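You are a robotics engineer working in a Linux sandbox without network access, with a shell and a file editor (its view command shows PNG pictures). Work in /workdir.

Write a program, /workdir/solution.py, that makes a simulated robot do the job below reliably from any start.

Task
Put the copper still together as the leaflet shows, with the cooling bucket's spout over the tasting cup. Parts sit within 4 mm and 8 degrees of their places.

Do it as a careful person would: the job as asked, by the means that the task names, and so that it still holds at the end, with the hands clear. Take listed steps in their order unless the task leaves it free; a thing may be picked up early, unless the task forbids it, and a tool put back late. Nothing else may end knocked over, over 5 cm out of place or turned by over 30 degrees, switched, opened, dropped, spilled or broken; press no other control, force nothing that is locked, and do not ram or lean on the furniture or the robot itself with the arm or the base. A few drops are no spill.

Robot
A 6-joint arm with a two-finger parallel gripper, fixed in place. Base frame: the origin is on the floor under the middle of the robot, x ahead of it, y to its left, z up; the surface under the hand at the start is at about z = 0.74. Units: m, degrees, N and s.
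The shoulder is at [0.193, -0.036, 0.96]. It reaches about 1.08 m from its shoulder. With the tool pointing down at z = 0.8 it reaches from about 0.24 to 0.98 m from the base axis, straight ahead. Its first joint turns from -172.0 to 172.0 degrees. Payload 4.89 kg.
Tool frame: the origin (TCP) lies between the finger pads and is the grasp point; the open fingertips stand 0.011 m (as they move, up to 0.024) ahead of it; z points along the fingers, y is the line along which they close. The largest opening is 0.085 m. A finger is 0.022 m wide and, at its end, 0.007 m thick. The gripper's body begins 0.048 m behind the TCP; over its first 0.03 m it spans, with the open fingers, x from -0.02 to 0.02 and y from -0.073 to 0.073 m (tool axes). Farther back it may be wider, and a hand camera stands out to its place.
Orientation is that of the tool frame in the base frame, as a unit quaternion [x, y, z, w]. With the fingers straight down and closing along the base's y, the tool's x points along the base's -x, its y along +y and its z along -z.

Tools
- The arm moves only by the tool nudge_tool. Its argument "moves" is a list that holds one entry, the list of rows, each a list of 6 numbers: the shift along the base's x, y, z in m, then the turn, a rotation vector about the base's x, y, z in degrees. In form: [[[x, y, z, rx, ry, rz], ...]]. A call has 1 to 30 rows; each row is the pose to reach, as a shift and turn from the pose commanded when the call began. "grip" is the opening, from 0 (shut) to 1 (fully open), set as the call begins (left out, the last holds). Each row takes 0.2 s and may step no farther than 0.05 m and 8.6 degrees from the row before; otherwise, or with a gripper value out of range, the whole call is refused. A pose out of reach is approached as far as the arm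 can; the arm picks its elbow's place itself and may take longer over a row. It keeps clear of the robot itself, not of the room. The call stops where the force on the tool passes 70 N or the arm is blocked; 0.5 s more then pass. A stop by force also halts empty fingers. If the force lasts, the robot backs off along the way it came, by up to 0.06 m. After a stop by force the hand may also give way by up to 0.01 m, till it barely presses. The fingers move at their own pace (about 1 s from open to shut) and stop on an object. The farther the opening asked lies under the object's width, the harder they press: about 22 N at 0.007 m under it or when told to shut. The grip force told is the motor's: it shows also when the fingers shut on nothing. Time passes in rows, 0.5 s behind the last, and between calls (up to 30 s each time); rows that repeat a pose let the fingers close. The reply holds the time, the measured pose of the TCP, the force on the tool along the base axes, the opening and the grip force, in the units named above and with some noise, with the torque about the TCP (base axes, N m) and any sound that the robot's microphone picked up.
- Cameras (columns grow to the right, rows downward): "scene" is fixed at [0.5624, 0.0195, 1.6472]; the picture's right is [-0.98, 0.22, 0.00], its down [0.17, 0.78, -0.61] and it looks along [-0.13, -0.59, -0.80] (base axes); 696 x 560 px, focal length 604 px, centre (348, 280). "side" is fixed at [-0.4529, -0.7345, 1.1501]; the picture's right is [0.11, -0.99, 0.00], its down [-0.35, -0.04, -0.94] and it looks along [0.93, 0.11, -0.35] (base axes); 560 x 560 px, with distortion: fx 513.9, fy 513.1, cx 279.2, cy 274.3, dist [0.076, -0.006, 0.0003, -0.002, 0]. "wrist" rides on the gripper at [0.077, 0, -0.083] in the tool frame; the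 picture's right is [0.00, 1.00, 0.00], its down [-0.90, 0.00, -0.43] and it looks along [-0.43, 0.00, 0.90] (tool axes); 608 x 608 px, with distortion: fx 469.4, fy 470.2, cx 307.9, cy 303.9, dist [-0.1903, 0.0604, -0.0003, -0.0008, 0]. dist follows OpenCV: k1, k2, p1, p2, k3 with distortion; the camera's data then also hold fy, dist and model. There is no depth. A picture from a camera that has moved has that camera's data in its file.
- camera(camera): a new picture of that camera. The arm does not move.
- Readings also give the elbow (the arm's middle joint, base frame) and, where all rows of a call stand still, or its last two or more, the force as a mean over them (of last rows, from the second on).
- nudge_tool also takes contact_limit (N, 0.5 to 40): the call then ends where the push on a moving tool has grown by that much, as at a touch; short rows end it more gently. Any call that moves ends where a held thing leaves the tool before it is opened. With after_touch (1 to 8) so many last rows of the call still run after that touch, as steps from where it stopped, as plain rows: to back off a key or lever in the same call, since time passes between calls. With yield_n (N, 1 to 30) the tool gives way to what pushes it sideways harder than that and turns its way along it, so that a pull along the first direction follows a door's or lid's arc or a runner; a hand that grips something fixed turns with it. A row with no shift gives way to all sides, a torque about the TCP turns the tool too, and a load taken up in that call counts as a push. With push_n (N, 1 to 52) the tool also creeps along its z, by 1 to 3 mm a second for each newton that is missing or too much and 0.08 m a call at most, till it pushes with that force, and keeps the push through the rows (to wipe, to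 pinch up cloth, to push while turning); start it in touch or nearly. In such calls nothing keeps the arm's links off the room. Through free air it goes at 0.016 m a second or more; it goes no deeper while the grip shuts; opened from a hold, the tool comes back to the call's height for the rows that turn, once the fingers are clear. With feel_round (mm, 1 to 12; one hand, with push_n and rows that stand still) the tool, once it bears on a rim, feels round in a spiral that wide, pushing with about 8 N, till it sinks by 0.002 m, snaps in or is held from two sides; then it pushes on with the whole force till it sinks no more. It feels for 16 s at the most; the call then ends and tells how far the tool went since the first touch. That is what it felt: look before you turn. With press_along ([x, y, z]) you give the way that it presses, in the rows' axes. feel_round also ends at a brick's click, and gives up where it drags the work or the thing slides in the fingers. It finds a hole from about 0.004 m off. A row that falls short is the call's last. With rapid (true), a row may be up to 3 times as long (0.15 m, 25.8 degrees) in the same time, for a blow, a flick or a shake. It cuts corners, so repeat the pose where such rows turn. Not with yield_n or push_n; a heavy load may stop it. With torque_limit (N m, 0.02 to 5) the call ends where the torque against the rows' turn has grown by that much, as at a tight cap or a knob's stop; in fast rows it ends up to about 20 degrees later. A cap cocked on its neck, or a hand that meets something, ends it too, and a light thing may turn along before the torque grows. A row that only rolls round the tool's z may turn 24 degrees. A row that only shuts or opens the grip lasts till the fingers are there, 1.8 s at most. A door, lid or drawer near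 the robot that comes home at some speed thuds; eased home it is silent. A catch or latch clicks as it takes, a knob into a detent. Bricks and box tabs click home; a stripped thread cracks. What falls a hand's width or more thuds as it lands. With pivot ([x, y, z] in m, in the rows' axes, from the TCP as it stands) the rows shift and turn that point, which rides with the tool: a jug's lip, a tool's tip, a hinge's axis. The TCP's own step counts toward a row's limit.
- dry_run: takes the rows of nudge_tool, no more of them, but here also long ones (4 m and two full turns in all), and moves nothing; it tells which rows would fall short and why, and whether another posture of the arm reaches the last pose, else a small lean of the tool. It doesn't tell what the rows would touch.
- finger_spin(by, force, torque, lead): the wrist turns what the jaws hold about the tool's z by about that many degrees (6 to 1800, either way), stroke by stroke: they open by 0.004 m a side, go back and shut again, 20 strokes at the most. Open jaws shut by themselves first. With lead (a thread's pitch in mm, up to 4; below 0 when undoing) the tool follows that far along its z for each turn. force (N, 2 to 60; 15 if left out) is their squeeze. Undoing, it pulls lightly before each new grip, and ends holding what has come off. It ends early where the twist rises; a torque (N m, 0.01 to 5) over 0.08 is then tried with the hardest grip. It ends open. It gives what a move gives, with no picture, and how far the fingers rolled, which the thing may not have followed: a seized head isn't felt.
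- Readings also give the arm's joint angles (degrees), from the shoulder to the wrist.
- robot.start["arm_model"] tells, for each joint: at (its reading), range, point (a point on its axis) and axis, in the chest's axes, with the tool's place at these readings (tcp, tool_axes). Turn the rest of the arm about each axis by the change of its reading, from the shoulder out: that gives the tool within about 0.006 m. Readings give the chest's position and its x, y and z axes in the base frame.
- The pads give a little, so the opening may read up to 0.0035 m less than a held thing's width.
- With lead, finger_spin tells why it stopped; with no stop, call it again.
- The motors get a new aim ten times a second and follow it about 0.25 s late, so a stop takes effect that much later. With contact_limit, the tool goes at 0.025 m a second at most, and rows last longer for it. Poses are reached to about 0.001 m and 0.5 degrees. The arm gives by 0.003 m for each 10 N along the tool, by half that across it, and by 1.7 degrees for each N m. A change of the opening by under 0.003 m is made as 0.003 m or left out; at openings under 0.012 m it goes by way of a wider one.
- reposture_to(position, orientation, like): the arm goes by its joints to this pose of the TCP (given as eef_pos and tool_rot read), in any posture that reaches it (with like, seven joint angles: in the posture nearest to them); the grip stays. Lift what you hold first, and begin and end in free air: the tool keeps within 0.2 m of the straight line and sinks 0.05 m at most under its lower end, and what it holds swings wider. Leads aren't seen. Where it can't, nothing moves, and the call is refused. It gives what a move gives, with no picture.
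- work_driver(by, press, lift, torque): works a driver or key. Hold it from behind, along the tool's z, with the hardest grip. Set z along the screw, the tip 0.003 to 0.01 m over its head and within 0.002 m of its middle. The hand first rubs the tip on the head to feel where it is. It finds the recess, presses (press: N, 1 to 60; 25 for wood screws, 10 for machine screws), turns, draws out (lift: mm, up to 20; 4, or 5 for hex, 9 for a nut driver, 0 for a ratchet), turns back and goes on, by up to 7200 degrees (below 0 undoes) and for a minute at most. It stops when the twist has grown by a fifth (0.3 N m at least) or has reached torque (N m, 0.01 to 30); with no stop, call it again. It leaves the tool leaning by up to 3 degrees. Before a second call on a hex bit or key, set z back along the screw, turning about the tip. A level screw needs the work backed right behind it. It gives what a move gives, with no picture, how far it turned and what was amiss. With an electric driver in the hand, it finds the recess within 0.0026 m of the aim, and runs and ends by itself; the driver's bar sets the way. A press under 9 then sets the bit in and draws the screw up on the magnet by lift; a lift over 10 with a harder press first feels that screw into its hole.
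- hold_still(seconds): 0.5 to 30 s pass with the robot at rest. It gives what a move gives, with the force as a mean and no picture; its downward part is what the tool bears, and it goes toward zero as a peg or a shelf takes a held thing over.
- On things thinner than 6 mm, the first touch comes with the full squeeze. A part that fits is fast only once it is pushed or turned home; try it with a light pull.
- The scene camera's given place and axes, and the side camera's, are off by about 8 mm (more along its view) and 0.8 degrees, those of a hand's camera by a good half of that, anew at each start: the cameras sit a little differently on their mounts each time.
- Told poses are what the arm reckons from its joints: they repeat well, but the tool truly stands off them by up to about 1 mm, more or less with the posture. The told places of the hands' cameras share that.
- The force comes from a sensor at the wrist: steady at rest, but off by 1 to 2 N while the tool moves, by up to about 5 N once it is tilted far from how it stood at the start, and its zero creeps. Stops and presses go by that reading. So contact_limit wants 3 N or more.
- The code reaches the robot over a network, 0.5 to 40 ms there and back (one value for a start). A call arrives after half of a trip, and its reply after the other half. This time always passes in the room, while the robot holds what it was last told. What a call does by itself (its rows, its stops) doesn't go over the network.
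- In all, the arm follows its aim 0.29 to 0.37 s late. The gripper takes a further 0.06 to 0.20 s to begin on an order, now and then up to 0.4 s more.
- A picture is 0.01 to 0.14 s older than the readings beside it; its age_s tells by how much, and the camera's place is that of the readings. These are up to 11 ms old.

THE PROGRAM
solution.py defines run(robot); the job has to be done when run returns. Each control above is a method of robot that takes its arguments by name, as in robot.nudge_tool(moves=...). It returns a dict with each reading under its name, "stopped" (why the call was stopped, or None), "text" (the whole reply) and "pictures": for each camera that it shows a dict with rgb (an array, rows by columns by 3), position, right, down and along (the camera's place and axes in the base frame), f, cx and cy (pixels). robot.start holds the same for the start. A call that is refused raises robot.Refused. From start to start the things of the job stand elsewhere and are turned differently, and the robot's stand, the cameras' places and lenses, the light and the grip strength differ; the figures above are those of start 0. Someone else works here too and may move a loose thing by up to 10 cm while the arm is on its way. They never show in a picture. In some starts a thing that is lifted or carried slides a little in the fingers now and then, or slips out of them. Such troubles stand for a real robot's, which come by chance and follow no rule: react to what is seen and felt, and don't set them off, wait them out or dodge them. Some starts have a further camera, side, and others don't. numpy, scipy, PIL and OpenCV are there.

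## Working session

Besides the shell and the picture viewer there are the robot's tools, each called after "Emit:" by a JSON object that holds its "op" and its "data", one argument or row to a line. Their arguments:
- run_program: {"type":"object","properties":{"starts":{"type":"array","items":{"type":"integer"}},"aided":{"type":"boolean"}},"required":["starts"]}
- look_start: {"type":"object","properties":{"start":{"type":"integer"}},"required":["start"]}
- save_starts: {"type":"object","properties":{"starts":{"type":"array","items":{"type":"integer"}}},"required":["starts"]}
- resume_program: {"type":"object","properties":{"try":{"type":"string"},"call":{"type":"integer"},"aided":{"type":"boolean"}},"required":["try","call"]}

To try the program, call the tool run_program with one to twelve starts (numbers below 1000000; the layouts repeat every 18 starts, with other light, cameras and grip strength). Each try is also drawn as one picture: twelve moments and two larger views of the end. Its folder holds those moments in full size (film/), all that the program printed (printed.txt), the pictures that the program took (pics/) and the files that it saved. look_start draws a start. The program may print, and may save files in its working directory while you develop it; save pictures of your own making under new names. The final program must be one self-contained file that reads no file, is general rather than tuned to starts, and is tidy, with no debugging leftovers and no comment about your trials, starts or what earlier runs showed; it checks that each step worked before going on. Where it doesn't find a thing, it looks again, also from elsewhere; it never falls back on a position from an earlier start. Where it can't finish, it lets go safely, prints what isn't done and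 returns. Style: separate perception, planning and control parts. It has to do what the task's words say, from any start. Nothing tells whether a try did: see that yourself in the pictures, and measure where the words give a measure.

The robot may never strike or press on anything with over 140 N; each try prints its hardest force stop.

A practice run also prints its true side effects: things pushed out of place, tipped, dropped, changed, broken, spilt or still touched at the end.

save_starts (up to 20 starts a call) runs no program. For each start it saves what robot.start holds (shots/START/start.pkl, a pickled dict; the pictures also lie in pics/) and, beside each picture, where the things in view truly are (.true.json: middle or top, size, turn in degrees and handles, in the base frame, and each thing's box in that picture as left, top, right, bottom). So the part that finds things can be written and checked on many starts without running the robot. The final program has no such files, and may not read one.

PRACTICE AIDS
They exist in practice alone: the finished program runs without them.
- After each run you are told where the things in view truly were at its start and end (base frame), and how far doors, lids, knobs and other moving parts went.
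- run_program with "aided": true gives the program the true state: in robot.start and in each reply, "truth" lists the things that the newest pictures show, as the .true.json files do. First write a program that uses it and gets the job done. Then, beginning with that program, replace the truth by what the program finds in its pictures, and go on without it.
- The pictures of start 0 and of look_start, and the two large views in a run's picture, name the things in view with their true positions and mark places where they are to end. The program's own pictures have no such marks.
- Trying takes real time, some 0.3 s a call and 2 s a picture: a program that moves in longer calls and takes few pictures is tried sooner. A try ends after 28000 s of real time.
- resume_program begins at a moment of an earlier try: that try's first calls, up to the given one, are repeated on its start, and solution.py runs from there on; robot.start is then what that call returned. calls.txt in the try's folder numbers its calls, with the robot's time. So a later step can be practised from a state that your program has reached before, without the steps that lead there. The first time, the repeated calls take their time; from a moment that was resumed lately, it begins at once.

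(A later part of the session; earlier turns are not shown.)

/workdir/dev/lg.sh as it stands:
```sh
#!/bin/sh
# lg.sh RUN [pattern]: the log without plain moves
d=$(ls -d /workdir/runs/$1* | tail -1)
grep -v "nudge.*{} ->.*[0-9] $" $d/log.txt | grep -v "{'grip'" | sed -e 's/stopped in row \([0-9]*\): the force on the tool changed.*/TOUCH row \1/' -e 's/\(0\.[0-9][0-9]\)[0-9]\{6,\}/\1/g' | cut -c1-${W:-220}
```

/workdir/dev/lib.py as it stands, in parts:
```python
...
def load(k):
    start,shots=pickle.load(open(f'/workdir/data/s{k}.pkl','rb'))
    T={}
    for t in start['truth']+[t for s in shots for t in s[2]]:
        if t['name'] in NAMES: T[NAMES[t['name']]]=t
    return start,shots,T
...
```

```bash
cd /workdir && W=210 sh dev/lg.sh 024_start102 | grep -v " raised \|in hand\|reach_for\|   cam \|follow still" | sed -n '/fetch cooling/,$p' | head -120
```

```text
[245 t572 c89] fetch cooling bucket
[245 t572 c91] choose_hold cooling bucket => cooling bucket w58 tool (357.6,-626.4,809.9 y6.6 t180.0) part (357.6,-626.4,740.0 y141.6 t0.0)
[245 t572 c91] take cooling bucket  
[248 t585 c91] follow cooling bucket  => True 0.97 cooling  (357.6,-626.3,740.0 y141.7 t0.0) err[-0.7, 0.1, 0.5] truth(y142.0 t0 z[0.74, 0.825])
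[251 t589 c91] follow cooling bucket  => True 0.90 cooling  (358.0,-626.5,740.0 y141.6 t0.0) err[-0.4, -0.2, 0.5] truth(y142.0 t0 z[0.74, 0.825])
[253 t594 c91]     nudge 15 [0.3, -0.2, -40.1, 0.3, 0.1, 0.2] {'contact_limit': 4} -> [0.3577, -0.6265, 0.8101] F [-0.7, -0.1, 0.4] M [-0.02, -0.1, 0.02] g 0.0705 0.1 
[255 t599 c91]     nudge 12 [0.0, 0.0, 40.0, 0.0, 0.0, 0.0] {'contact_limit': 15} -> [0.3581, -0.6266, 0.8494] F [-0.3, -0.3, -1.7] M [0.02, -0.05, 0.01] g 0.058 35.1 
[256 t599 c92] look  => hold (0.2,0.1,70.2 y-134.7 t179.8) part (357.9,-626.4,779.2 y141.5 t0.4) err[-0.3, -0.2, -0.3] truth(y142.0 t0 z[0.779, 0.864])
[256 t599 c92] seat 
[260 t612 c92] look  => hold (0.3,0.4,69.1 y-134.3 t179.6) part (615.2,-336.8,880.7 y-38.3 t0.2) err[-0.4, 1.0, 1.2] truth(y-38.0 t0 z[0.879, 0.965])
[262 t614 c92] look  => hold (0.3,0.5,68.9 y-134.3 t179.6) part (615.8,-336.4,870.2 y-37.9 t0.1) err[-0.6, 0.1, 0.7] truth(y-37.0 t0 z[0.869, 0.954])
[264 t615 c93] look  => hold (0.3,0.6,68.8 y-134.4 t179.6) part (615.5,-335.4,847.9 y-37.8 t0.5) err[0.3, 0.8, 1.4] truth(y-37.0 t1 z[0.846, 0.932])
[266 t619 c93]     nudge 7 [-0.1, 0.0, -8.6, -0.1, 0.3, -0.1] {'contact_limit': 4} -> [0.616, -0.3365, 0.9044] F [-0.6, 0.1, -1.2] M [-0.04, -0.08, 0.04] g 0.058 34.6 
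[267 t620 c93]     nudge 14 [0.6, 0.7, -7.6, 0.1, 0.0, -0.1] {'contact_limit': 3} -> [0.6161, -0.3365, 0.9033] F [-0.9, 0.0, 0.6] M [0.01, -0.13, 0.04] g 0.058 35.2 TOUCH row 5
[268 t620 c93] look  => hold (0.4,0.8,68.2 y-134.2 t179.3) part (615.5,-336.5,835.2 y-38.0 t0.4) err[-0.1, 0.1, 1.7] truth(y-37.0 t0 z[0.833, 0.918])
[268 t620 c93] release 
[270 t625 c93] confirm cooling bucket
[275 t636 c94] confirm cooling bucket => True cooling  (615.3,-336.8,833.0 y-37.2 t0.0) err[-0.1, 0.7, 0.5] truth(y-37.0 t0 z[0.833, 0.918]) seat (615.6,-336.4,833.0 y-37.8 t0.0)
[275 t636 c94] seat  => True
[275 t636 c94] fetch coil
[275 t636 c95] choose_hold coil => coil w20 tool (359.1,-757.9,845.8 y117.5 t180.0) part (359.1,-757.9,740.0 y57.5 t0.0)
[275 t636 c95] take coil  
[278 t648 c95] follow coil  => True 0.76 coil (359.3,-758.1,740.0 y55.9 t0.0) err[0.3, -0.1, 0.6] truth(y-143.0 t0 z[0.74, 0.845])
[281 t652 c95] follow coil  => True 0.72 coil (359.2,-758.0,740.0 y58.0 t0.0) err[0.2, 0.0, 0.6] truth(y-143.0 t0 z[0.74, 0.845])
[283 t658 c95]     nudge 15 [0.0, 0.3, -39.9, 0.1, 0.1, 0.0] {'contact_limit': 4} -> [0.3589, -0.7578, 0.8462] F [-0.5, 0.2, 0.7] M [-0.03, -0.08, 0.02] g 0.0325 0.0 
[285 t662 c95]     nudge 12 [0.0, 0.0, 40.0, 0.0, 0.0, 0.0] {'contact_limit': 15} -> [0.3596, -0.7577, 0.8859] F [-0.6, -0.3, -1.8] M [0.04, -0.09, 0.01] g 0.0208 35.6 
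[286 t662 c95] look  => hold (1.0,-0.0,106.7 y-8.8 t178.7) part (358.7,-755.5,779.3 y126.8 t1.7) err[-0.3, 0.4, -1.2] truth(y-143.0 t0 z[0.78, 0.885])
[286 t662 c95] seat 
[290 t672 c96] look  => hold (1.0,-0.0,106.7 y-8.7 t178.9) part (616.8,-336.1,947.9 y141.9 t0.4) err[-0.7, 0.9, -0.5] truth(y-128.0 t2 z[0.948, 1.055])
[292 t673 c96] look  => hold (1.0,-0.0,106.7 y-8.8 t178.8) part (614.8,-337.0,948.2 y142.6 t0.2) err[-1.0, 1.2, -0.1] truth(y-127.0 t2 z[0.948, 1.055])
[292 t673 c96] follow cooling bucket  => True 0.61 cooling  (615.6,-337.1,833.0 y-37.1 t0.0) err[0.2, 0.4, 0.5] truth(y-37.0 t0 z[0.833, 0.918])
[294 t675 c96] look  => hold (1.2,-0.1,106.9 y-8.9 t178.4) part (615.0,-337.0,926.1 y142.2 t0.4) err[-0.4, 0.8, -0.3] truth(y-128.0 t2 z[0.926, 1.033])
[294 t675 c97] follow cooling bucket  => True 0.60 cooling  (615.9,-336.7,833.0 y-37.0 t0.0) err[0.4, 0.7, 0.5] truth(y-37.0 t0 z[0.833, 0.918])
[296 t683 c97]     nudge 26 [-0.1, -0.1, -38.3, -0.2, -0.0, -0.0] {'contact_limit': 4} -> [0.6156, -0.3367, 0.9897] F [-0.7, 0.3, -1.3] M [-0.03, -0.1, 0.01] g 0.0208 35.2 
[297 t689 c97]     nudge 26 [-0.5, 0.4, -36.4, 0.0, 0.2, -0.0] {'contact_limit': 4} -> [0.615, -0.3363, 0.9537] F [-0.7, -0.5, -1.0] M [0.06, -0.1, 0.01] g 0.0208 34.7 
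[298 t691 c97]     nudge 15 [0.1, 0.0, -7.8, 0.0, 0.2, -0.0] {'contact_limit': 3} -> [0.6153, -0.3362, 0.9508] F [-0.5, -0.4, 0.8] M [0.08, -0.08, 0.02] g 0.0208 34.6 TOUCH row 9
[299 t691 c97] look  => hold (0.8,0.0,106.5 y-8.5 t179.4) part (616.9,-338.2,844.2 y141.8 t1.0) err[-0.8, 0.9, -0.2] truth(y-128.0 t2 z[0.844, 0.951])
[299 t691 c97] release 
[301 t696 c97] confirm coil
[306 t707 c98] confirm coil => True coil (616.1,-337.1,844.0 y-37.8 t0.0) err[0.1, -0.1, 0.6] truth(y-128.0 t0 z[0.844, 0.949]) seat (616.0,-335.5,844.0 y-37.6 t0.0)
[306 t707 c98] seat  => True
[306 t707 c98] fetch swan neck
[306 t707 c101] choose_hold swan neck => swan neck w11 tool (561.9,-610.2,829.0 y43.0 t180.0) part (614.6,-561.1,752.0 y-137.0 t0.0)
[306 t707 c101] take swan neck  
[310 t725 c101] follow swan neck  => True 0.99 swan nec (614.8,-561.1,752.0 y-136.6 t0.0) err[0.8, 1.5, 0.0] truth(y-137.0 t0 z[0.752, 0.833])
[313 t729 c101] follow swan neck  => True 0.98 swan nec (614.9,-561.4,752.0 y-137.1 t0.0) err[1.0, 1.2, 0.0] truth(y-137.0 t0 z[0.752, 0.833])
[315 t734 c101]     nudge 15 [-0.2, -0.1, -40.3, 0.2, -0.2, -0.0] {'contact_limit': 4} -> [0.5626, -0.6111, 0.8287] F [-0.6, -0.7, 0.2] M [0.07, -0.1, 0.02] g 0.0231 0.1 
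[317 t739 c101]     nudge 12 [0.0, 0.0, 40.0, 0.0, 0.0, 0.0] {'contact_limit': 15} -> [0.5624, -0.6104, 0.8693] F [-0.4, -0.7, -1.5] M [0.09, -0.05, 0.01] g 0.012 35.0 
[318 t739 c101] look  => hold (76.0,-0.1,94.8 y-179.9 t176.5) part (613.7,-562.2,770.2 y-137.1 t3.2) err[0.5, 0.9, -0.3] truth(y-137.0 t3 z[0.771, 0.861])
[318 t739 c101] seat 
[319 t741 c102]     nudge 7 [-0.0, 0.0, 100.0, -0.0, 0.0, -0.0] {} -> [0.5621, -0.6102, 0.9686] F [-0.4, -0.4, -0.3] M [0.07, -0.05, 0.01] g 0.0 27.4 stopped in row 7: the held thing left the tool; the commande
[319 t741 c102] recover 
[321 t745 c102] find swan neck 
[331 t776 c106] pick_out swan neck    => 0.77 (690.4,-474.7,779.9 y-131.5 t114.4)
[340 t808 c109] examine swan neck  => True 0.87 swan nec (690.4,-474.6,779.9 y-131.4 t114.4) err[-0.7, 1.2, -0.7] truth(y-131.0 t114 z[0.729, 0.788])
[340 t808 c109] find swan neck  => swan nec (690.4,-474.6,779.9 y-131.4 t114.4) err[-0.7, 1.2, -0.7] truth(y-131.0 t114 z[0.729, 0.788])
[340 t808 c109] fetch swan neck
[340 t808 c111] choose_hold swan neck => swan neck w11 tool (620.6,-606.6,778.8 y138.9 t174.2) part (690.4,-474.6,779.9 y-131.4 t114.4)
[340 t808 c111] take swan neck  
[343 t820 c111] follow swan neck  => True 0.86 swan nec (690.5,-474.6,779.9 y-131.3 t114.4) err[-0.4, 1.2, -0.7] truth(y-131.0 t114 z[0.729, 0.788])
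[346 t825 c111] follow swan neck  => True 0.98 swan nec (690.9,-474.5,779.9 y-131.2 t114.4) err[-0.0, 1.3, -0.7] truth(y-131.0 t114 z[0.729, 0.788])
[348 t830 c111]     nudge 15 [-0.2, 4.0, -39.4, 0.2, -0.3, 0.2] {'contact_limit': 4} -> [0.6218, -0.6074, 0.7789] F [0.0, -0.4, 0.6] M [0.01, -0.01, 0.01] g 0.0237 0.1 
[350 t835 c111]     nudge 12 [0.0, 0.0, 40.0, 0.0, 0.0, 0.0] {'contact_limit': 15} -> [0.6216, -0.6073, 0.8191] F [-0.3, -0.6, -1.1] M [0.01, 0.0, -0.02] g 0.012 34.2 
[351 t835 c111] look  => hold (145.0,-22.0,28.3 y88.6 t68.2) part (691.5,-475.1,821.5 y-131.5 t116.3) err[0.0, 1.2, 0.5] truth(y-131.0 t114 z[0.768, 0.827])
[351 t835 c111] seat 
[351 t835 c111] seat  => False
[351 t835 c111] set_down 
[351 t835 c112] choose_rest   => part (482.9,-420.6,748.6 y-151.2 t90.0) tool (369.2,-515.6,767.7 y119.0 t158.1)
[355 t846 c112] look  => hold (144.7,-22.7,18.7 y88.6 t62.5) part (485.8,-427.1,776.9 y-150.9 t95.3) err[3.3, -4.3, 0.5] truth(y-151.0 t88 z[0.759, 0.781])
[357 t850 c112]     nudge 5 [-0.6, -0.2, -5.7, -0.2, -0.1, -0.0] {'contact_limit': 4} -> [0.3646, -0.5071, 0.7715] F [-1.4, 0.9, 2.4] M [-0.02, -0.23, 0.11] g 0.012 34.5 
[358 t852 c112]     nudge 15 [0.2, 0.1, -8.1, 0.2, 0.1, -0.1] {'contact_limit': 3} -> [0.365, -0.5073, 0.7687] F [-1.8, 1.4, 1.6] M [-0.1, -0.19, 0.07] g 0.012 34.5 TOUCH row 9
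[358 t852 c112] release 
[367 t873 c114] examine swan neck  => True 0.89 swan nec (480.2,-415.6,748.9 y-151.7 t89.7) err[0.6, 1.4, 1.1] truth(y-152.0 t90 z[0.737, 0.758])
[367 t873 c114] fetch swan neck
[367 t873 c115] choose_hold swan neck => swan neck w11 tool (373.0,-523.4,767.1 y119.3 t140.3) part (480.2,-415.6,748.9 y-151.7 t89.7)
[367 t873 c115] take swan neck  
[371 t886 c115] follow swan neck  => True 0.90 swan nec (480.4,-415.6,748.9 y-151.7 t89.7) err[0.9, 1.4, 1.1] truth(y-152.0 t90 z[0.737, 0.758])
[374 t890 c115] follow swan neck  => True 1.0166685636324557 swan nec (480.7,-415.8,748.9 y-152.1 t89.7) err[0.6, 1.6, 1.1] truth(y-152.0 t90 z[0.737, 0.758])
[376 t896 c115]     nudge 15 [-11.3, 22.8, -30.5, 0.1, 0.2, 0.1] {'contact_limit': 4} -> [0.3727, -0.5236, 0.7672] F [1.7, -2.2, 3.2] M [-0.14, 0.08, 0.03] g 0.0231 0.0 
[378 t900 c115]     nudge 12 [0.0, 0.0, 40.0, 0.0, 0.0, 0.0] {'contact_limit': 15} -> [0.3728, -0.5235, 0.8074] F [1.7, -2.5, 1.5] M [-0.05, 0.18, 0.01] g 0.012 34.9 
[379 t900 c116] look  => hold (142.6,-42.7,30.5 y-41.7 t95.7) part (487.4,-426.4,784.3 y-158.8 t123.6) err[-5.0, 5.3, -23.5] truth(y-153.0 t91 z[0.777, 0.798])
[379 t900 c116] seat 
[379 t900 c116] seat  => False
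[379 t900 c116] set_down 
[379 t900 c116] choose_rest   => part (499.4,-434.1,748.6 y-166.2 t90.0) tool (367.4,-498.0,788.4 y110.7 t174.2)
[383 t908 c117] look  => hold (148.4,-34.0,19.6 y-9.6 t91.8) part (499.0,-439.4,760.2 y-164.6 t93.7) err[0.5, -12.8, -28.8] truth(y-160.0 t57 z[0.764, 0.825])
[385 t913 c117]     nudge 5 [0.4, 0.3, -5.2, -0.2, -0.0, 0.2] {'contact_limit': 4} -> [0.3594, -0.4886, 0.7831] F [0.4, -0.8, 2.7] M [0.06, -0.07, 0.01] g 0.012 35.4 
[386 t917 c117]     nudge 16 [-0.0, -0.2, -8.5, 0.3, 0.2, -0.3] {'contact_limit': 3} -> [0.3597, -0.4888, 0.7747] F [0.5, -0.4, 3.0] M [0.01, 0.0, 0.01] g 0.012 34.6 
[386 t917 c117] release 
[395 t936 c119] examine swan neck  => True 0.88 swan nec (495.2,-419.4,749.8 y-164.5 t90.1) err[0.5, 0.9, 1.5] truth(y-165.0 t90 z[0.737, 0.758])
[395 t936 c119] fetch swan neck
[395 t936 c119] choose_hold swan neck => swan neck w11 tool (366.8,-500.4,766.4 y106.6 t139.9) part (495.2,-419.4,749.8 y-164.5 t90.1)
[395 t936 c119] take swan neck  
[399 t948 c120] follow swan neck  => True 0.88 swan nec (495.4,-419.1,749.8 y-164.6 t90.1) err[0.6, 1.3, 1.5] truth(y-165.0 t90 z[0.737, 0.758])
[402 t953 c120] follow swan neck  => True 1.0145183652491314 swan nec (495.4,-419.5,749.8 y-164.8 t90.1) err[0.4, 1.2, 1.5] truth(y-165.0 t90 z[0.737, 0.758])
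[404 t958 c120]     nudge 15 [-6.7, 25.2, -30.2, 0.1, -0.3, 0.1] {'contact_limit': 4} -> [0.3659, -0.4995, 0.7665] F [2.3, -1.8, 3.3] M [-0.19, 0.2, 0.17] g 0.0237 0.0 
[406 t963 c120]     nudge 12 [0.0, 0.0, 40.0, 0.0, 0.0, 0.0] {'contact_limit': 15} -> [0.3662, -0.4996, 0.8068] F [2.0, -2.0, 1.6] M [-0.11, 0.26, 0.11] g 0.012 34.6 
[407 t963 c120] look  => hold (145.6,-20.4,43.2 y-89.3 t130.1) part (495.4,-419.3,790.0 y-164.8 t90.2) err[0.4, 2.4, 1.6] truth(y-165.0 t91 z[0.777, 0.798])
[407 t963 c120] seat 
[411 t977 c121] look  => hold (145.6,-20.4,43.2 y-89.3 t130.1) part (501.6,-247.5,979.9 y-37.6 t0.2) err[-1.5, 0.6, -2.2] truth(y-38.0 t1 z[0.981, 1.063])
[413 t979 c122] look  => hold (146.2,-13.3,36.6 y-57.1 t94.0) part (492.1,-261.0,979.9 y-43.8 t36.0) err[0.0, 0.2, -6.2] truth(y-38.0 t1 z[0.981, 1.063])
[413 t979 c122] follow dome  => False None dome (501.1,-248.6,908.2 y-37.6 t0.0) err[0.1, 0.4, 0.2] truth(y94.0 t0 z[0.908, 0.984])
[413 t979 c122] follow coil  => True 0.77 coil (616.1,-337.1,844.0 y-37.7 t0.0) err[0.1, -0.1, 0.6] truth(y-128.0 t0 z[0.844, 0.949])
[415 t984 c123] look  => hold (146.2,-13.3,36.6 y-57.1 t94.0) part (501.2,-247.9,957.9 y-37.7 t0.5) err[3.2, 5.2, -5.9] truth(y-31.0 t35 z[0.964, 1.044])
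[415 t984 c123] follow dome  => False None dome (501.1,-248.6,908.2 y-37.6 t0.0) err[0.1, 0.4, 0.2] truth(y94.0 t0 z[0.908, 0.984])
[415 t984 c123] follow coil  => True 0.38 coil (616.1,-337.1,844.0 y-37.6 t0.0) err[0.1, -0.1, 0.6] truth(y-128.0 t0 z[0.844, 0.949])
[417 t989 c123]     nudge 12 [-0.8, -0.2, -15.9, 0.2, -0.5, -0.0] {'contact_limit': 4} -> [0.6086, -0.3481, 0.9747] F [1.7, 0.3, 10.3] M [-1.1, 0.99, 0.27] g 0.012 34.7 
[418 t993 c123]     nudge 15 [0.4, 0.6, -8.1, -0.2, -0.2, -0.2] {'contact_limit': 3} -> [0.6085, -0.3472, 0.9665] F [1.5, 0.3, 11.0] M [-1.03, 1.04, 0.35] g 0.0125 34.9 
[419 t993 c124] look  => hold (146.2,-13.3,36.6 y-57.1 t94.0) part (500.6,-247.0,931.4 y-37.7 t0.4) err[2.8, 5.5, -12.2] truth(y-31.0 t36 z[0.939, 1.028])
[419 t993 c124] release 
[420 t995 c124] confirm swan neck
[434 t1042 c130] examine swan neck  => False 0.04 swan nec (482.1,-264.9,1014.0 y-30.4 t154.0) err[-67.4, -55.7, 203.4] truth(y98.0 t94 z[0.733, 0.784])
[434 t1042 c130] relocate swan neck
[434 t1042 c130] find swan neck 
[444 t1073 c135] pick_out swan neck    => 0.77 (583.0,-302.5,773.6 y98.0 t93.4)
[454 t1114 c138] examine swan neck  => True 0.88 swan nec (583.1,-302.5,773.6 y98.1 t93.4) err[-1.3, -1.1, 0.8] truth(y98.0 t94 z[0.733, 0.784])
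[454 t1114 c138] find swan neck  => swan nec (583.1,-302.5,773.6 y98.1 t93.4) err[-1.3, -1.1, 0.8] truth(y98.0 t94 z[0.733, 0.784])
[454 t1114 c138] confirm swan neck => False swan nec (583.1,-302.5,773.6 y98.1 t93.4) err[-1.3, -1.1, 0.8] truth(y98.0 t94 z[0.733, 0.784]) seat (501.0,-247.7,935.0 y-37.8 t0.0)
[454 t1114 c138] seat  => True
[454 t1114 c138] fetch swan neck
```

```bash
cd /workdir && W=190 sh dev/lg.sh 024_start102 | grep -v " raised \|in hand\|reach_for\|follow still\|nudge" | sed -n '/454 t1114 c138\] fetch/,$p' | tail -32
```

```text
[485 t1188 c142] take thermometer  
[487 t1195 c142]    cam 147
[487 t1195 c142] follow thermometer  => True 0.85 thermome (537.3,-696.3,740.0 y-0.2 t0.0) err[-0.7, 0.7, 0.1] truth(y-37.0 t0 z[0.74, 0.77])
[490 t1200 c142]    cam 148
[490 t1200 c142] follow thermometer  => True 0.82 thermome (537.5,-696.6,740.0 y-0.2 t0.0) err[-0.5, 0.4, 0.1] truth(y-37.0 t0 z[0.74, 0.77])
[495 t1210 c142]    cam 149
[495 t1210 c142] look  => hold (0.0,-0.2,36.7 y135.1 t179.1) part (537.8,-696.5,780.0 y-0.3 t0.5) err[-0.4, 0.6, 0.2] truth(y-37.0 t0 z[0.78, 0.81])
[495 t1210 c142] seat 
[498 t1218 c142]    cam 150
[498 t1218 c142] look  => hold (0.1,-0.2,37.5 y135.1 t179.0) part (501.1,-247.6,1041.4 y6.9 t0.1) err[0.2, 0.4, 0.6] truth(y-27.0 t0 z[1.041, 1.071])
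[500 t1219 c142]    cam 151
[500 t1219 c143] look  => hold (0.1,-0.3,37.5 y135.1 t179.2) part (500.9,-247.8,1041.4 y6.9 t0.3) err[-0.1, 0.3, 0.6] truth(y-27.0 t0 z[1.041, 1.071])
[500 t1219 c143] follow swan neck  => True 0.66 swan nec (500.2,-248.3,935.0 y-37.8 t0.0) err[-1.8, 0.9, 0.0] truth(y-38.0 t0 z[0.935, 1.016])
[502 t1221 c143]    cam 152
[502 t1221 c143] look  => hold (0.2,-0.3,37.4 y135.1 t179.1) part (501.2,-247.9,1021.1 y6.9 t0.2) err[-0.7, 0.1, 0.3] truth(y-27.0 t1 z[1.021, 1.051])
[502 t1221 c143] follow swan neck  => True 0.53 swan nec (500.6,-248.6,935.0 y-37.8 t0.0) err[-1.4, 0.7, 0.0] truth(y-38.0 t0 z[0.935, 1.016])
[506 t1228 c143]    cam 153
[506 t1228 c143] look  => hold (0.2,-0.4,37.2 y135.1 t179.1) part (501.1,-248.1,994.7 y6.9 t0.3) err[0.1, 0.0, 0.9] truth(y-27.0 t0 z[0.994, 1.024])
[506 t1228 c143] release 
[508 t1233 c143] confirm thermometer
[510 t1235 c143]    cam 154
[513 t1244 c144]    cam 155
[513 t1244 c144] confirm thermometer => True thermome (501.2,-248.0,994.0 y-37.4 t0.0) err[0.2, 0.0, 0.1] truth(y-27.0 t0 z[0.994, 1.024]) seat (500.6,-248.3,994.0 y-37.4 t0.0)
[513 t1244 c144] seat  => True
[513 t1244 c144] check_still 
[515 t1248 c144]    cam 156
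[517 t1252 c144]    cam 157
[520 t1261 c144]    cam 158
[522 t1266 c145]    cam 159
[522 t1266 c150] unload 
[522 t1266 c150] stand_clear 
[524 t1280 c150] END
```

```bash
cd /workdir && cat > dev/hb2.py <<'EOF'
import pickle,numpy as np
rows=pickle.load(open('/workdir/data/hb1_0.pkl','rb'))+pickle.load(open('/workdir/data/hb1_1.pkl','rb'))
print(len(rows))
def ld(x): (a,n),(b,m)=x; return (a+2)/(n+10)-(b+5)/(m+10)
hc=lambda r:np.array(r['L'])-np.r_[9,0,0.03,0.06,np.full(10,0.1)][:len(r['L'])]
print('--- cases where the old rule left option 1, or option 1 is clearly worse than another')
for r in rows:
    b=int(hc(r).argmax());E=r['E'];bb=int(np.argmin(E))
    far=r['move'][b][0]>2.5 or r['move'][b][1]>4
    if (b!=1 and far and E[b]>E[1]+1) or E[1]>E[bb]+2.5:
        s=lambda j:f"[{j}] E{E[j]:.1f} L{r['L'][j]:.2f} G{r['G'][j]:.2f} mv{r['move'][j][0]:.0f}/{r['move'][j][1]:.0f}"+(f" ld{ld(r['lead'][j]):.2f} n{r['lead'][j][0][1]}" if j!=1 else '')
        print('BAD ' if E[b]>E[1]+1 else 'slid',r['run'][:3]+r['run'][9:],r['part'][:5],r['i'],f"k{r['k']} t{r['tilt']}",s(1),'|',s(b) if b!=1 else '','|' ,s(bb) if bb not in(1,b) else '')
EOF
python3 dev/hb2.py | cut -c1-200
```

```text
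2295
--- cases where the old rule left option 1, or option 1 is clearly worse than another
slid 01710 trive 66 k0 t2 [1] E16.3 L0.22 G0.41 mv5/3 | [3] E1.3 L0.90 G0.70 mv12/4 ld0.36 n200 | 
slid 0178 trive 55 k1 t1 [1] E7.3 L0.44 G0.44 mv1/1 | [2] E1.1 L0.79 G0.64 mv7/1 ld0.28 n154 | 
slid 01813 cup 60 k0 t85 [1] E4.7 L0.86 G0.64 mv4/3 |  | [0] E0.6 L0.71 G0.54 mv0/0 ld-0.26 n39
slid 01813 boile 102 k0 t85 [1] E47.0 L0.04 G0.05 mv1/1 | [3] E12.4 L0.75 G0.56 mv31/38 ld0.48 n317 | 
slid 01813 boile 103 k1 t9 [1] E21.9 L0.16 G0.19 mv1/2 | [2] E16.6 L0.55 G0.61 mv10/10 ld0.39 n395 | [3] E16.6 L0.55 G0.61 mv10/10 ld0.39 n396
slid 02028 coil 93 k1 t1 [1] E5.9 L0.52 G0.47 mv2/0 | [2] E1.6 L0.75 G0.62 mv7/3 ld0.18 n152 | 
slid 02223 pipe 98 k2 t0 [1] E4.5 L0.72 G0.66 mv2/3 | [2] E2.2 L0.77 G0.67 mv2/2 ld0.04 n67 | [0] E0.6 L0.32 G0.32 mv0/0 ld-0.38 n130
slid 02335 trive 47 k0 t4 [1] E23.1 L0.09 G0.32 mv4/3 | [3] E12.6 L0.34 G0.48 mv16/8 ld0.14 n253 | 
slid 02335 trive 48 k1 t11 [1] E16.6 L0.31 G0.44 mv0/1 | [3] E4.2 L0.87 G0.66 mv12/10 ld0.27 n246 | 
BAD  024103 pipe 126 k1 t2 [1] E2.5 L0.71 G0.64 mv4/1 | [2] E9.1 L0.75 G0.68 mv6/8 ld0.01 n56 | [0] E2.3 L0.68 G0.61 mv0/0 ld-0.07 n69
BAD  024103 pipe 129 k4 t3 [1] E3.8 L0.66 G0.61 mv2/3 | [2] E8.5 L0.79 G0.70 mv4/9 ld0.09 n18 | [0] E2.9 L0.71 G0.65 mv0/0 ld-0.01 n30
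BAD  024103 pipe 135 k10 t5 [1] E4.4 L0.80 G0.70 mv1/2 | [2] E7.7 L0.84 G0.72 mv11/10 ld-0.10 n33 | [0] E3.0 L0.75 G0.66 mv0/0 ld-0.19 n34
BAD  024103 pipe 141 k16 t1 [1] E4.7 L0.74 G0.67 mv2/3 | [2] E6.1 L0.79 G0.68 mv4/6 ld-0.05 n19 | [0] E3.5 L0.82 G0.70 mv0/0 ld-0.27 n3
slid 024105 pipe 97 k2 t2 [1] E3.9 L0.76 G0.74 mv4/3 |  | [0] E1.3 L0.78 G0.71 mv0/0 ld-0.25 n4
BAD  024105 therm 105 k1 t0 [1] E1.0 L0.22 G0.69 mv0/0 | [2] E2.8 L0.29 G0.61 mv1/4 ld-0.18 n27 | [0] E0.9 L0.22 G0.68 mv0/0 ld-0.30 n0
BAD  024105 therm 119 k1 t0 [1] E8.0 L0.15 G0.58 mv0/1 | [3] E14.0 L0.37 G0.39 mv11/5 ld-0.21 n97 | [6] E6.3 L0.16 G0.56 mv2/2 ld-0.10 n18
BAD  024105 therm 126 k8 t20 [1] E4.4 L0.18 G0.68 mv1/0 | [6] E33.4 L0.47 G0.55 mv24/18 ld-0.23 n37 | [0] E4.2 L0.18 G0.68 mv0/0 ld-0.30 n0
slid 024105 therm 127 k9 t22 [1] E33.2 L0.17 G0.41 mv1/2 | [2] E28.6 L0.23 G0.45 mv5/11 ld0.01 n68 | [10] E21.4 L0.21 G0.45 mv8/15 ld0.02 n64
slid 024105 therm 128 k10 t20 [1] E33.7 L0.24 G0.46 mv1/1 |  | [11] E16.4 L0.15 G0.39 mv18/36 ld-0.10 n100
slid 024105 therm 129 k11 t20 [1] E34.8 L0.25 G0.50 mv0/1 |  | [10] E24.7 L0.33 G0.53 mv5/20 ld-0.02 n64
slid 024105 therm 130 k12 t20 [1] E32.5 L0.26 G0.48 mv1/2 | [2] E29.0 L0.31 G0.49 mv2/7 ld-0.03 n49 | [3] E18.9 L0.22 G0.40 mv4/51 ld-0.12 n83
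slid 024107 pipe 92 k0 t1 [1] E6.3 L0.81 G0.64 mv4/4 |  | [0] E1.6 L0.47 G0.38 mv0/0 ld-0.34 n96
slid 0177 pipe 95 k0 t0 [1] E3.7 L0.87 G0.69 mv2/3 |  | [0] E0.4 L0.65 G0.53 mv0/0 ld-0.22 n107
slid 0179 trive 54 k4 t0 [1] E4.0 L0.49 G0.45 mv2/1 | [2] E0.2 L0.75 G0.62 mv1/2 ld0.23 n158 | 
slid 01812 wick 65 k1 t2 [1] E5.1 L0.65 G0.67 mv6/2 |  | [0] E2.0 L0.53 G0.57 mv0/0 ld-0.17 n17
slid 01814 dome 92 k0 t79 [1] E7.8 L0.55 G0.41 mv5/8 | [2] E2.2 L0.82 G0.60 mv3/0 ld0.22 n164 | 
BAD  01814 pipe 151 k0 t91 [1] E6.1 L0.00 G0.63 mv5/2 | [10] E40.5 L0.35 G0.37 mv29/22 ld-0.23 n48 | [0] E4.0 L0.00 G0.17 mv0/0 ld-0.41 n24
BAD  01814 pipe 152 k1 t3 [1] E29.8 L0.00 G0.29 mv10/4 | [2] E57.8 L0.49 G0.52 mv14/18 ld0.14 n50 | [3] E4.0 L0.00 G0.63 mv25/26 ld0.07 n9
BAD  01814 pipe 153 k2 t3 [1] E3.5 L0.00 G0.66 mv1/1 | [12] E59.2 L0.45 G0.48 mv38/45 ld-0.18 n55 | [9] E3.4 L0.00 G0.63 mv1/1 ld-0.30 n0
BAD  01814 pipe 154 k3 t3 [1] E3.6 L0.00 G0.61 mv1/1 | [12] E46.5 L0.44 G0.48 mv33/29 ld-0.14 n51 | 
BAD  01918 trive 50 k2 t1 [1] E0.4 L0.45 G0.38 mv1/1 | [2] E1.5 L0.77 G0.61 mv1/5 ld0.43 n100 | 
slid 01918 coil 127 k0 t76 [1] E16.5 L0.03 G0.33 mv4/4 | [9] E1.9 L0.55 G0.61 mv8/14 ld0.30 n123 | [10] E1.7 L0.49 G0.58 mv8/12 ld0.30 n110
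slid 01918 coil 128 k1 t19 [1] E18.6 L0.19 G0.40 mv4/3 | [3] E4.9 L0.89 G0.68 mv9/11 ld0.34 n169 | 
slid 01918 coil 139 k12 t35 [1] E20.7 L0.18 G0.39 mv2/3 | [3] E7.9 L0.84 G0.64 mv11/12 ld0.29 n200 | 
slid 02025 pipe 95 k0 t1 [1] E3.6 L0.75 G0.58 mv4/1 |  | [0] E0.3 L0.86 G0.65 mv0/0 ld-0.01 n12
slid 02025 pipe 96 k1 t2 [1] E8.7 L0.83 G0.69 mv5/6 |  | [0] E1.6 L0.74 G0.60 mv0/0 ld-0.15 n35
slid 02025 pipe 97 k2 t6 [1] E5.6 L0.80 G0.66 mv4/5 |  | [0] E2.1 L0.72 G0.57 mv0/0 ld-0.20 n55
slid 02025 pipe 98 k3 t5 [1] E6.3 L0.79 G0.66 mv5/6 |  | [0] E2.4 L0.74 G0.59 mv0/0 ld-0.18 n56
slid 02027 pipe 107 k3 t5 [1] E3.8 L0.65 G0.58 mv2/2 |  | [0] E0.6 L0.75 G0.68 mv0/0 ld0.05 n28
slid 02027 pipe 109 k5 t7 [1] E5.1 L0.77 G0.68 mv2/3 |  | [0] E1.9 L0.76 G0.67 mv0/0 ld-0.08 n29
slid 02027 pipe 111 k7 t1 [1] E4.3 L0.74 G0.68 mv3/0 |  | [0] E1.6 L0.75 G0.67 mv0/0 ld-0.28 n5
slid 02027 pipe 112 k8 t0 [1] E5.0 L0.75 G0.69 mv3/1 |  | [0] E1.4 L0.74 G0.67 mv0/0 ld-0.26 n5
slid 02029 trive 52 k1 t0 [1] E4.2 L0.49 G0.44 mv2/2 | [2] E0.9 L0.85 G0.66 mv5/0 ld0.35 n150 | 
slid 02330 coil 88 k1 t1 [1] E5.3 L0.53 G0.48 mv1/3 | [2] E1.7 L0.71 G0.61 mv7/3 ld0.18 n131 | 
BAD  02330 pipe 100 k4 t1 [1] E1.7 L0.78 G0.68 mv1/0 | [2] E4.6 L0.82 G0.69 mv4/2 ld0.01 n48 | [0] E1.6 L0.75 G0.66 mv0/0 ld-0.30 n0
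slid 02332 pipe 106 k1 t2 [1] E4.3 L0.81 G0.68 mv4/1 |  | [0] E1.4 L0.35 G0.31 mv0/0 ld-0.43 n114
slid 02332 pipe 107 k2 t0 [1] E4.4 L0.81 G0.69 mv5/3 |  | [0] E1.5 L0.39 G0.36 mv0/0 ld-0.38 n114
slid 02332 pipe 109 k4 t0 [1] E6.7 L0.80 G0.66 mv6/6 |  | [0] E0.8 L0.41 G0.36 mv0/0 ld-0.41 n100
slid 024102 pipe 112 k1 t88 [1] E9.8 L0.93 G0.73 mv7/6 |  | [0] E4.2 L0.79 G0.64 mv0/0 ld-0.18 n34
BAD  024102 pipe 117 k0 t91 [1] E5.8 L0.00 G0.64 mv5/1 | [11] E41.7 L0.34 G0.31 mv23/37 ld-0.31 n55 | [10] E2.8 L0.00 G0.64 mv3/4 ld-0.30 n0
slid 024102 pipe 118 k1 t57 [1] E41.5 L0.35 G0.31 mv2/1 |  | [5] E16.9 L0.00 G0.41 mv29/33 ld0.02 n29
BAD  024102 pipe 123 k0 t91 [1] E5.0 L0.00 G0.64 mv4/1 | [11] E53.6 L0.28 G0.30 mv31/45 ld-0.38 n61 | [0] E1.2 L0.00 G0.41 mv0/0 ld-0.31 n16
slid 024102 pipe 124 k1 t1 [1] E47.9 L0.25 G0.28 mv4/1 |  | [9] E28.9 L0.15 G0.25 mv14/44 ld-0.05 n134
slid 024102 pipe 125 k2 t1 [1] E30.1 L0.15 G0.26 mv3/1 | [4] E23.3 L0.40 G0.51 mv28/35 ld0.16 n26 | [8] E17.0 L0.31 G0.43 mv12/8 ld0.16 n65
slid 024102 pipe 127 k4 t36 [1] E19.9 L0.05 G0.25 mv1/1 |  | [6] E16.4 L0.00 G0.48 mv15/16 ld0.12 n17
BAD  024104 pipe 96 k1 t1 [1] E1.2 L0.71 G0.66 mv1/1 | [2] E5.0 L0.75 G0.73 mv3/3 ld-0.14 n4 | [0] E1.0 L0.75 G0.69 mv0/0 ld-0.30 n1
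BAD  024106 pipe 126 k1 t5 [1] E2.3 L0.52 G0.52 mv3/2 | [2] E4.1 L0.75 G0.68 mv4/3 ld0.19 n106 | 
slid 024106 pipe 127 k2 t4 [1] E5.0 L0.46 G0.47 mv5/3 | [2] E5.3 L0.75 G0.68 mv4/5 ld0.30 n112 | [0] E2.1 L0.52 G0.52 mv0/0 ld0.08 n63
slid 024106 pipe 128 k3 t1 [1] E10.3 L0.45 G0.48 mv5/4 | [2] E3.9 L0.73 G0.68 mv3/4 ld0.29 n89 | [0] E2.7 L0.50 G0.51 mv0/0 ld0.08 n68
slid 024106 pipe 129 k4 t1 [1] E11.0 L0.47 G0.49 mv5/3 | [2] E3.1 L0.73 G0.68 mv2/5 ld0.22 n124 | 
slid 024108 wick 40 k1 t0 [1] E4.9 L0.49 G0.44 mv1/7 | [2] E0.4 L0.69 G0.61 mv3/0 ld0.14 n39 | 
```

```bash
cd /workdir && wc -l src/*.py
```

```text
   113 src/a_head.py
   195 src/b_shape.py
   224 src/c_kit.py
   257 src/d_view.py
   239 src/e_find.py
   235 src/e_world.py
   122 src/f_kin.py
   423 src/g_plan.py
    83 src/h_arm.py
   393 src/i_job.py
  2284 total
```

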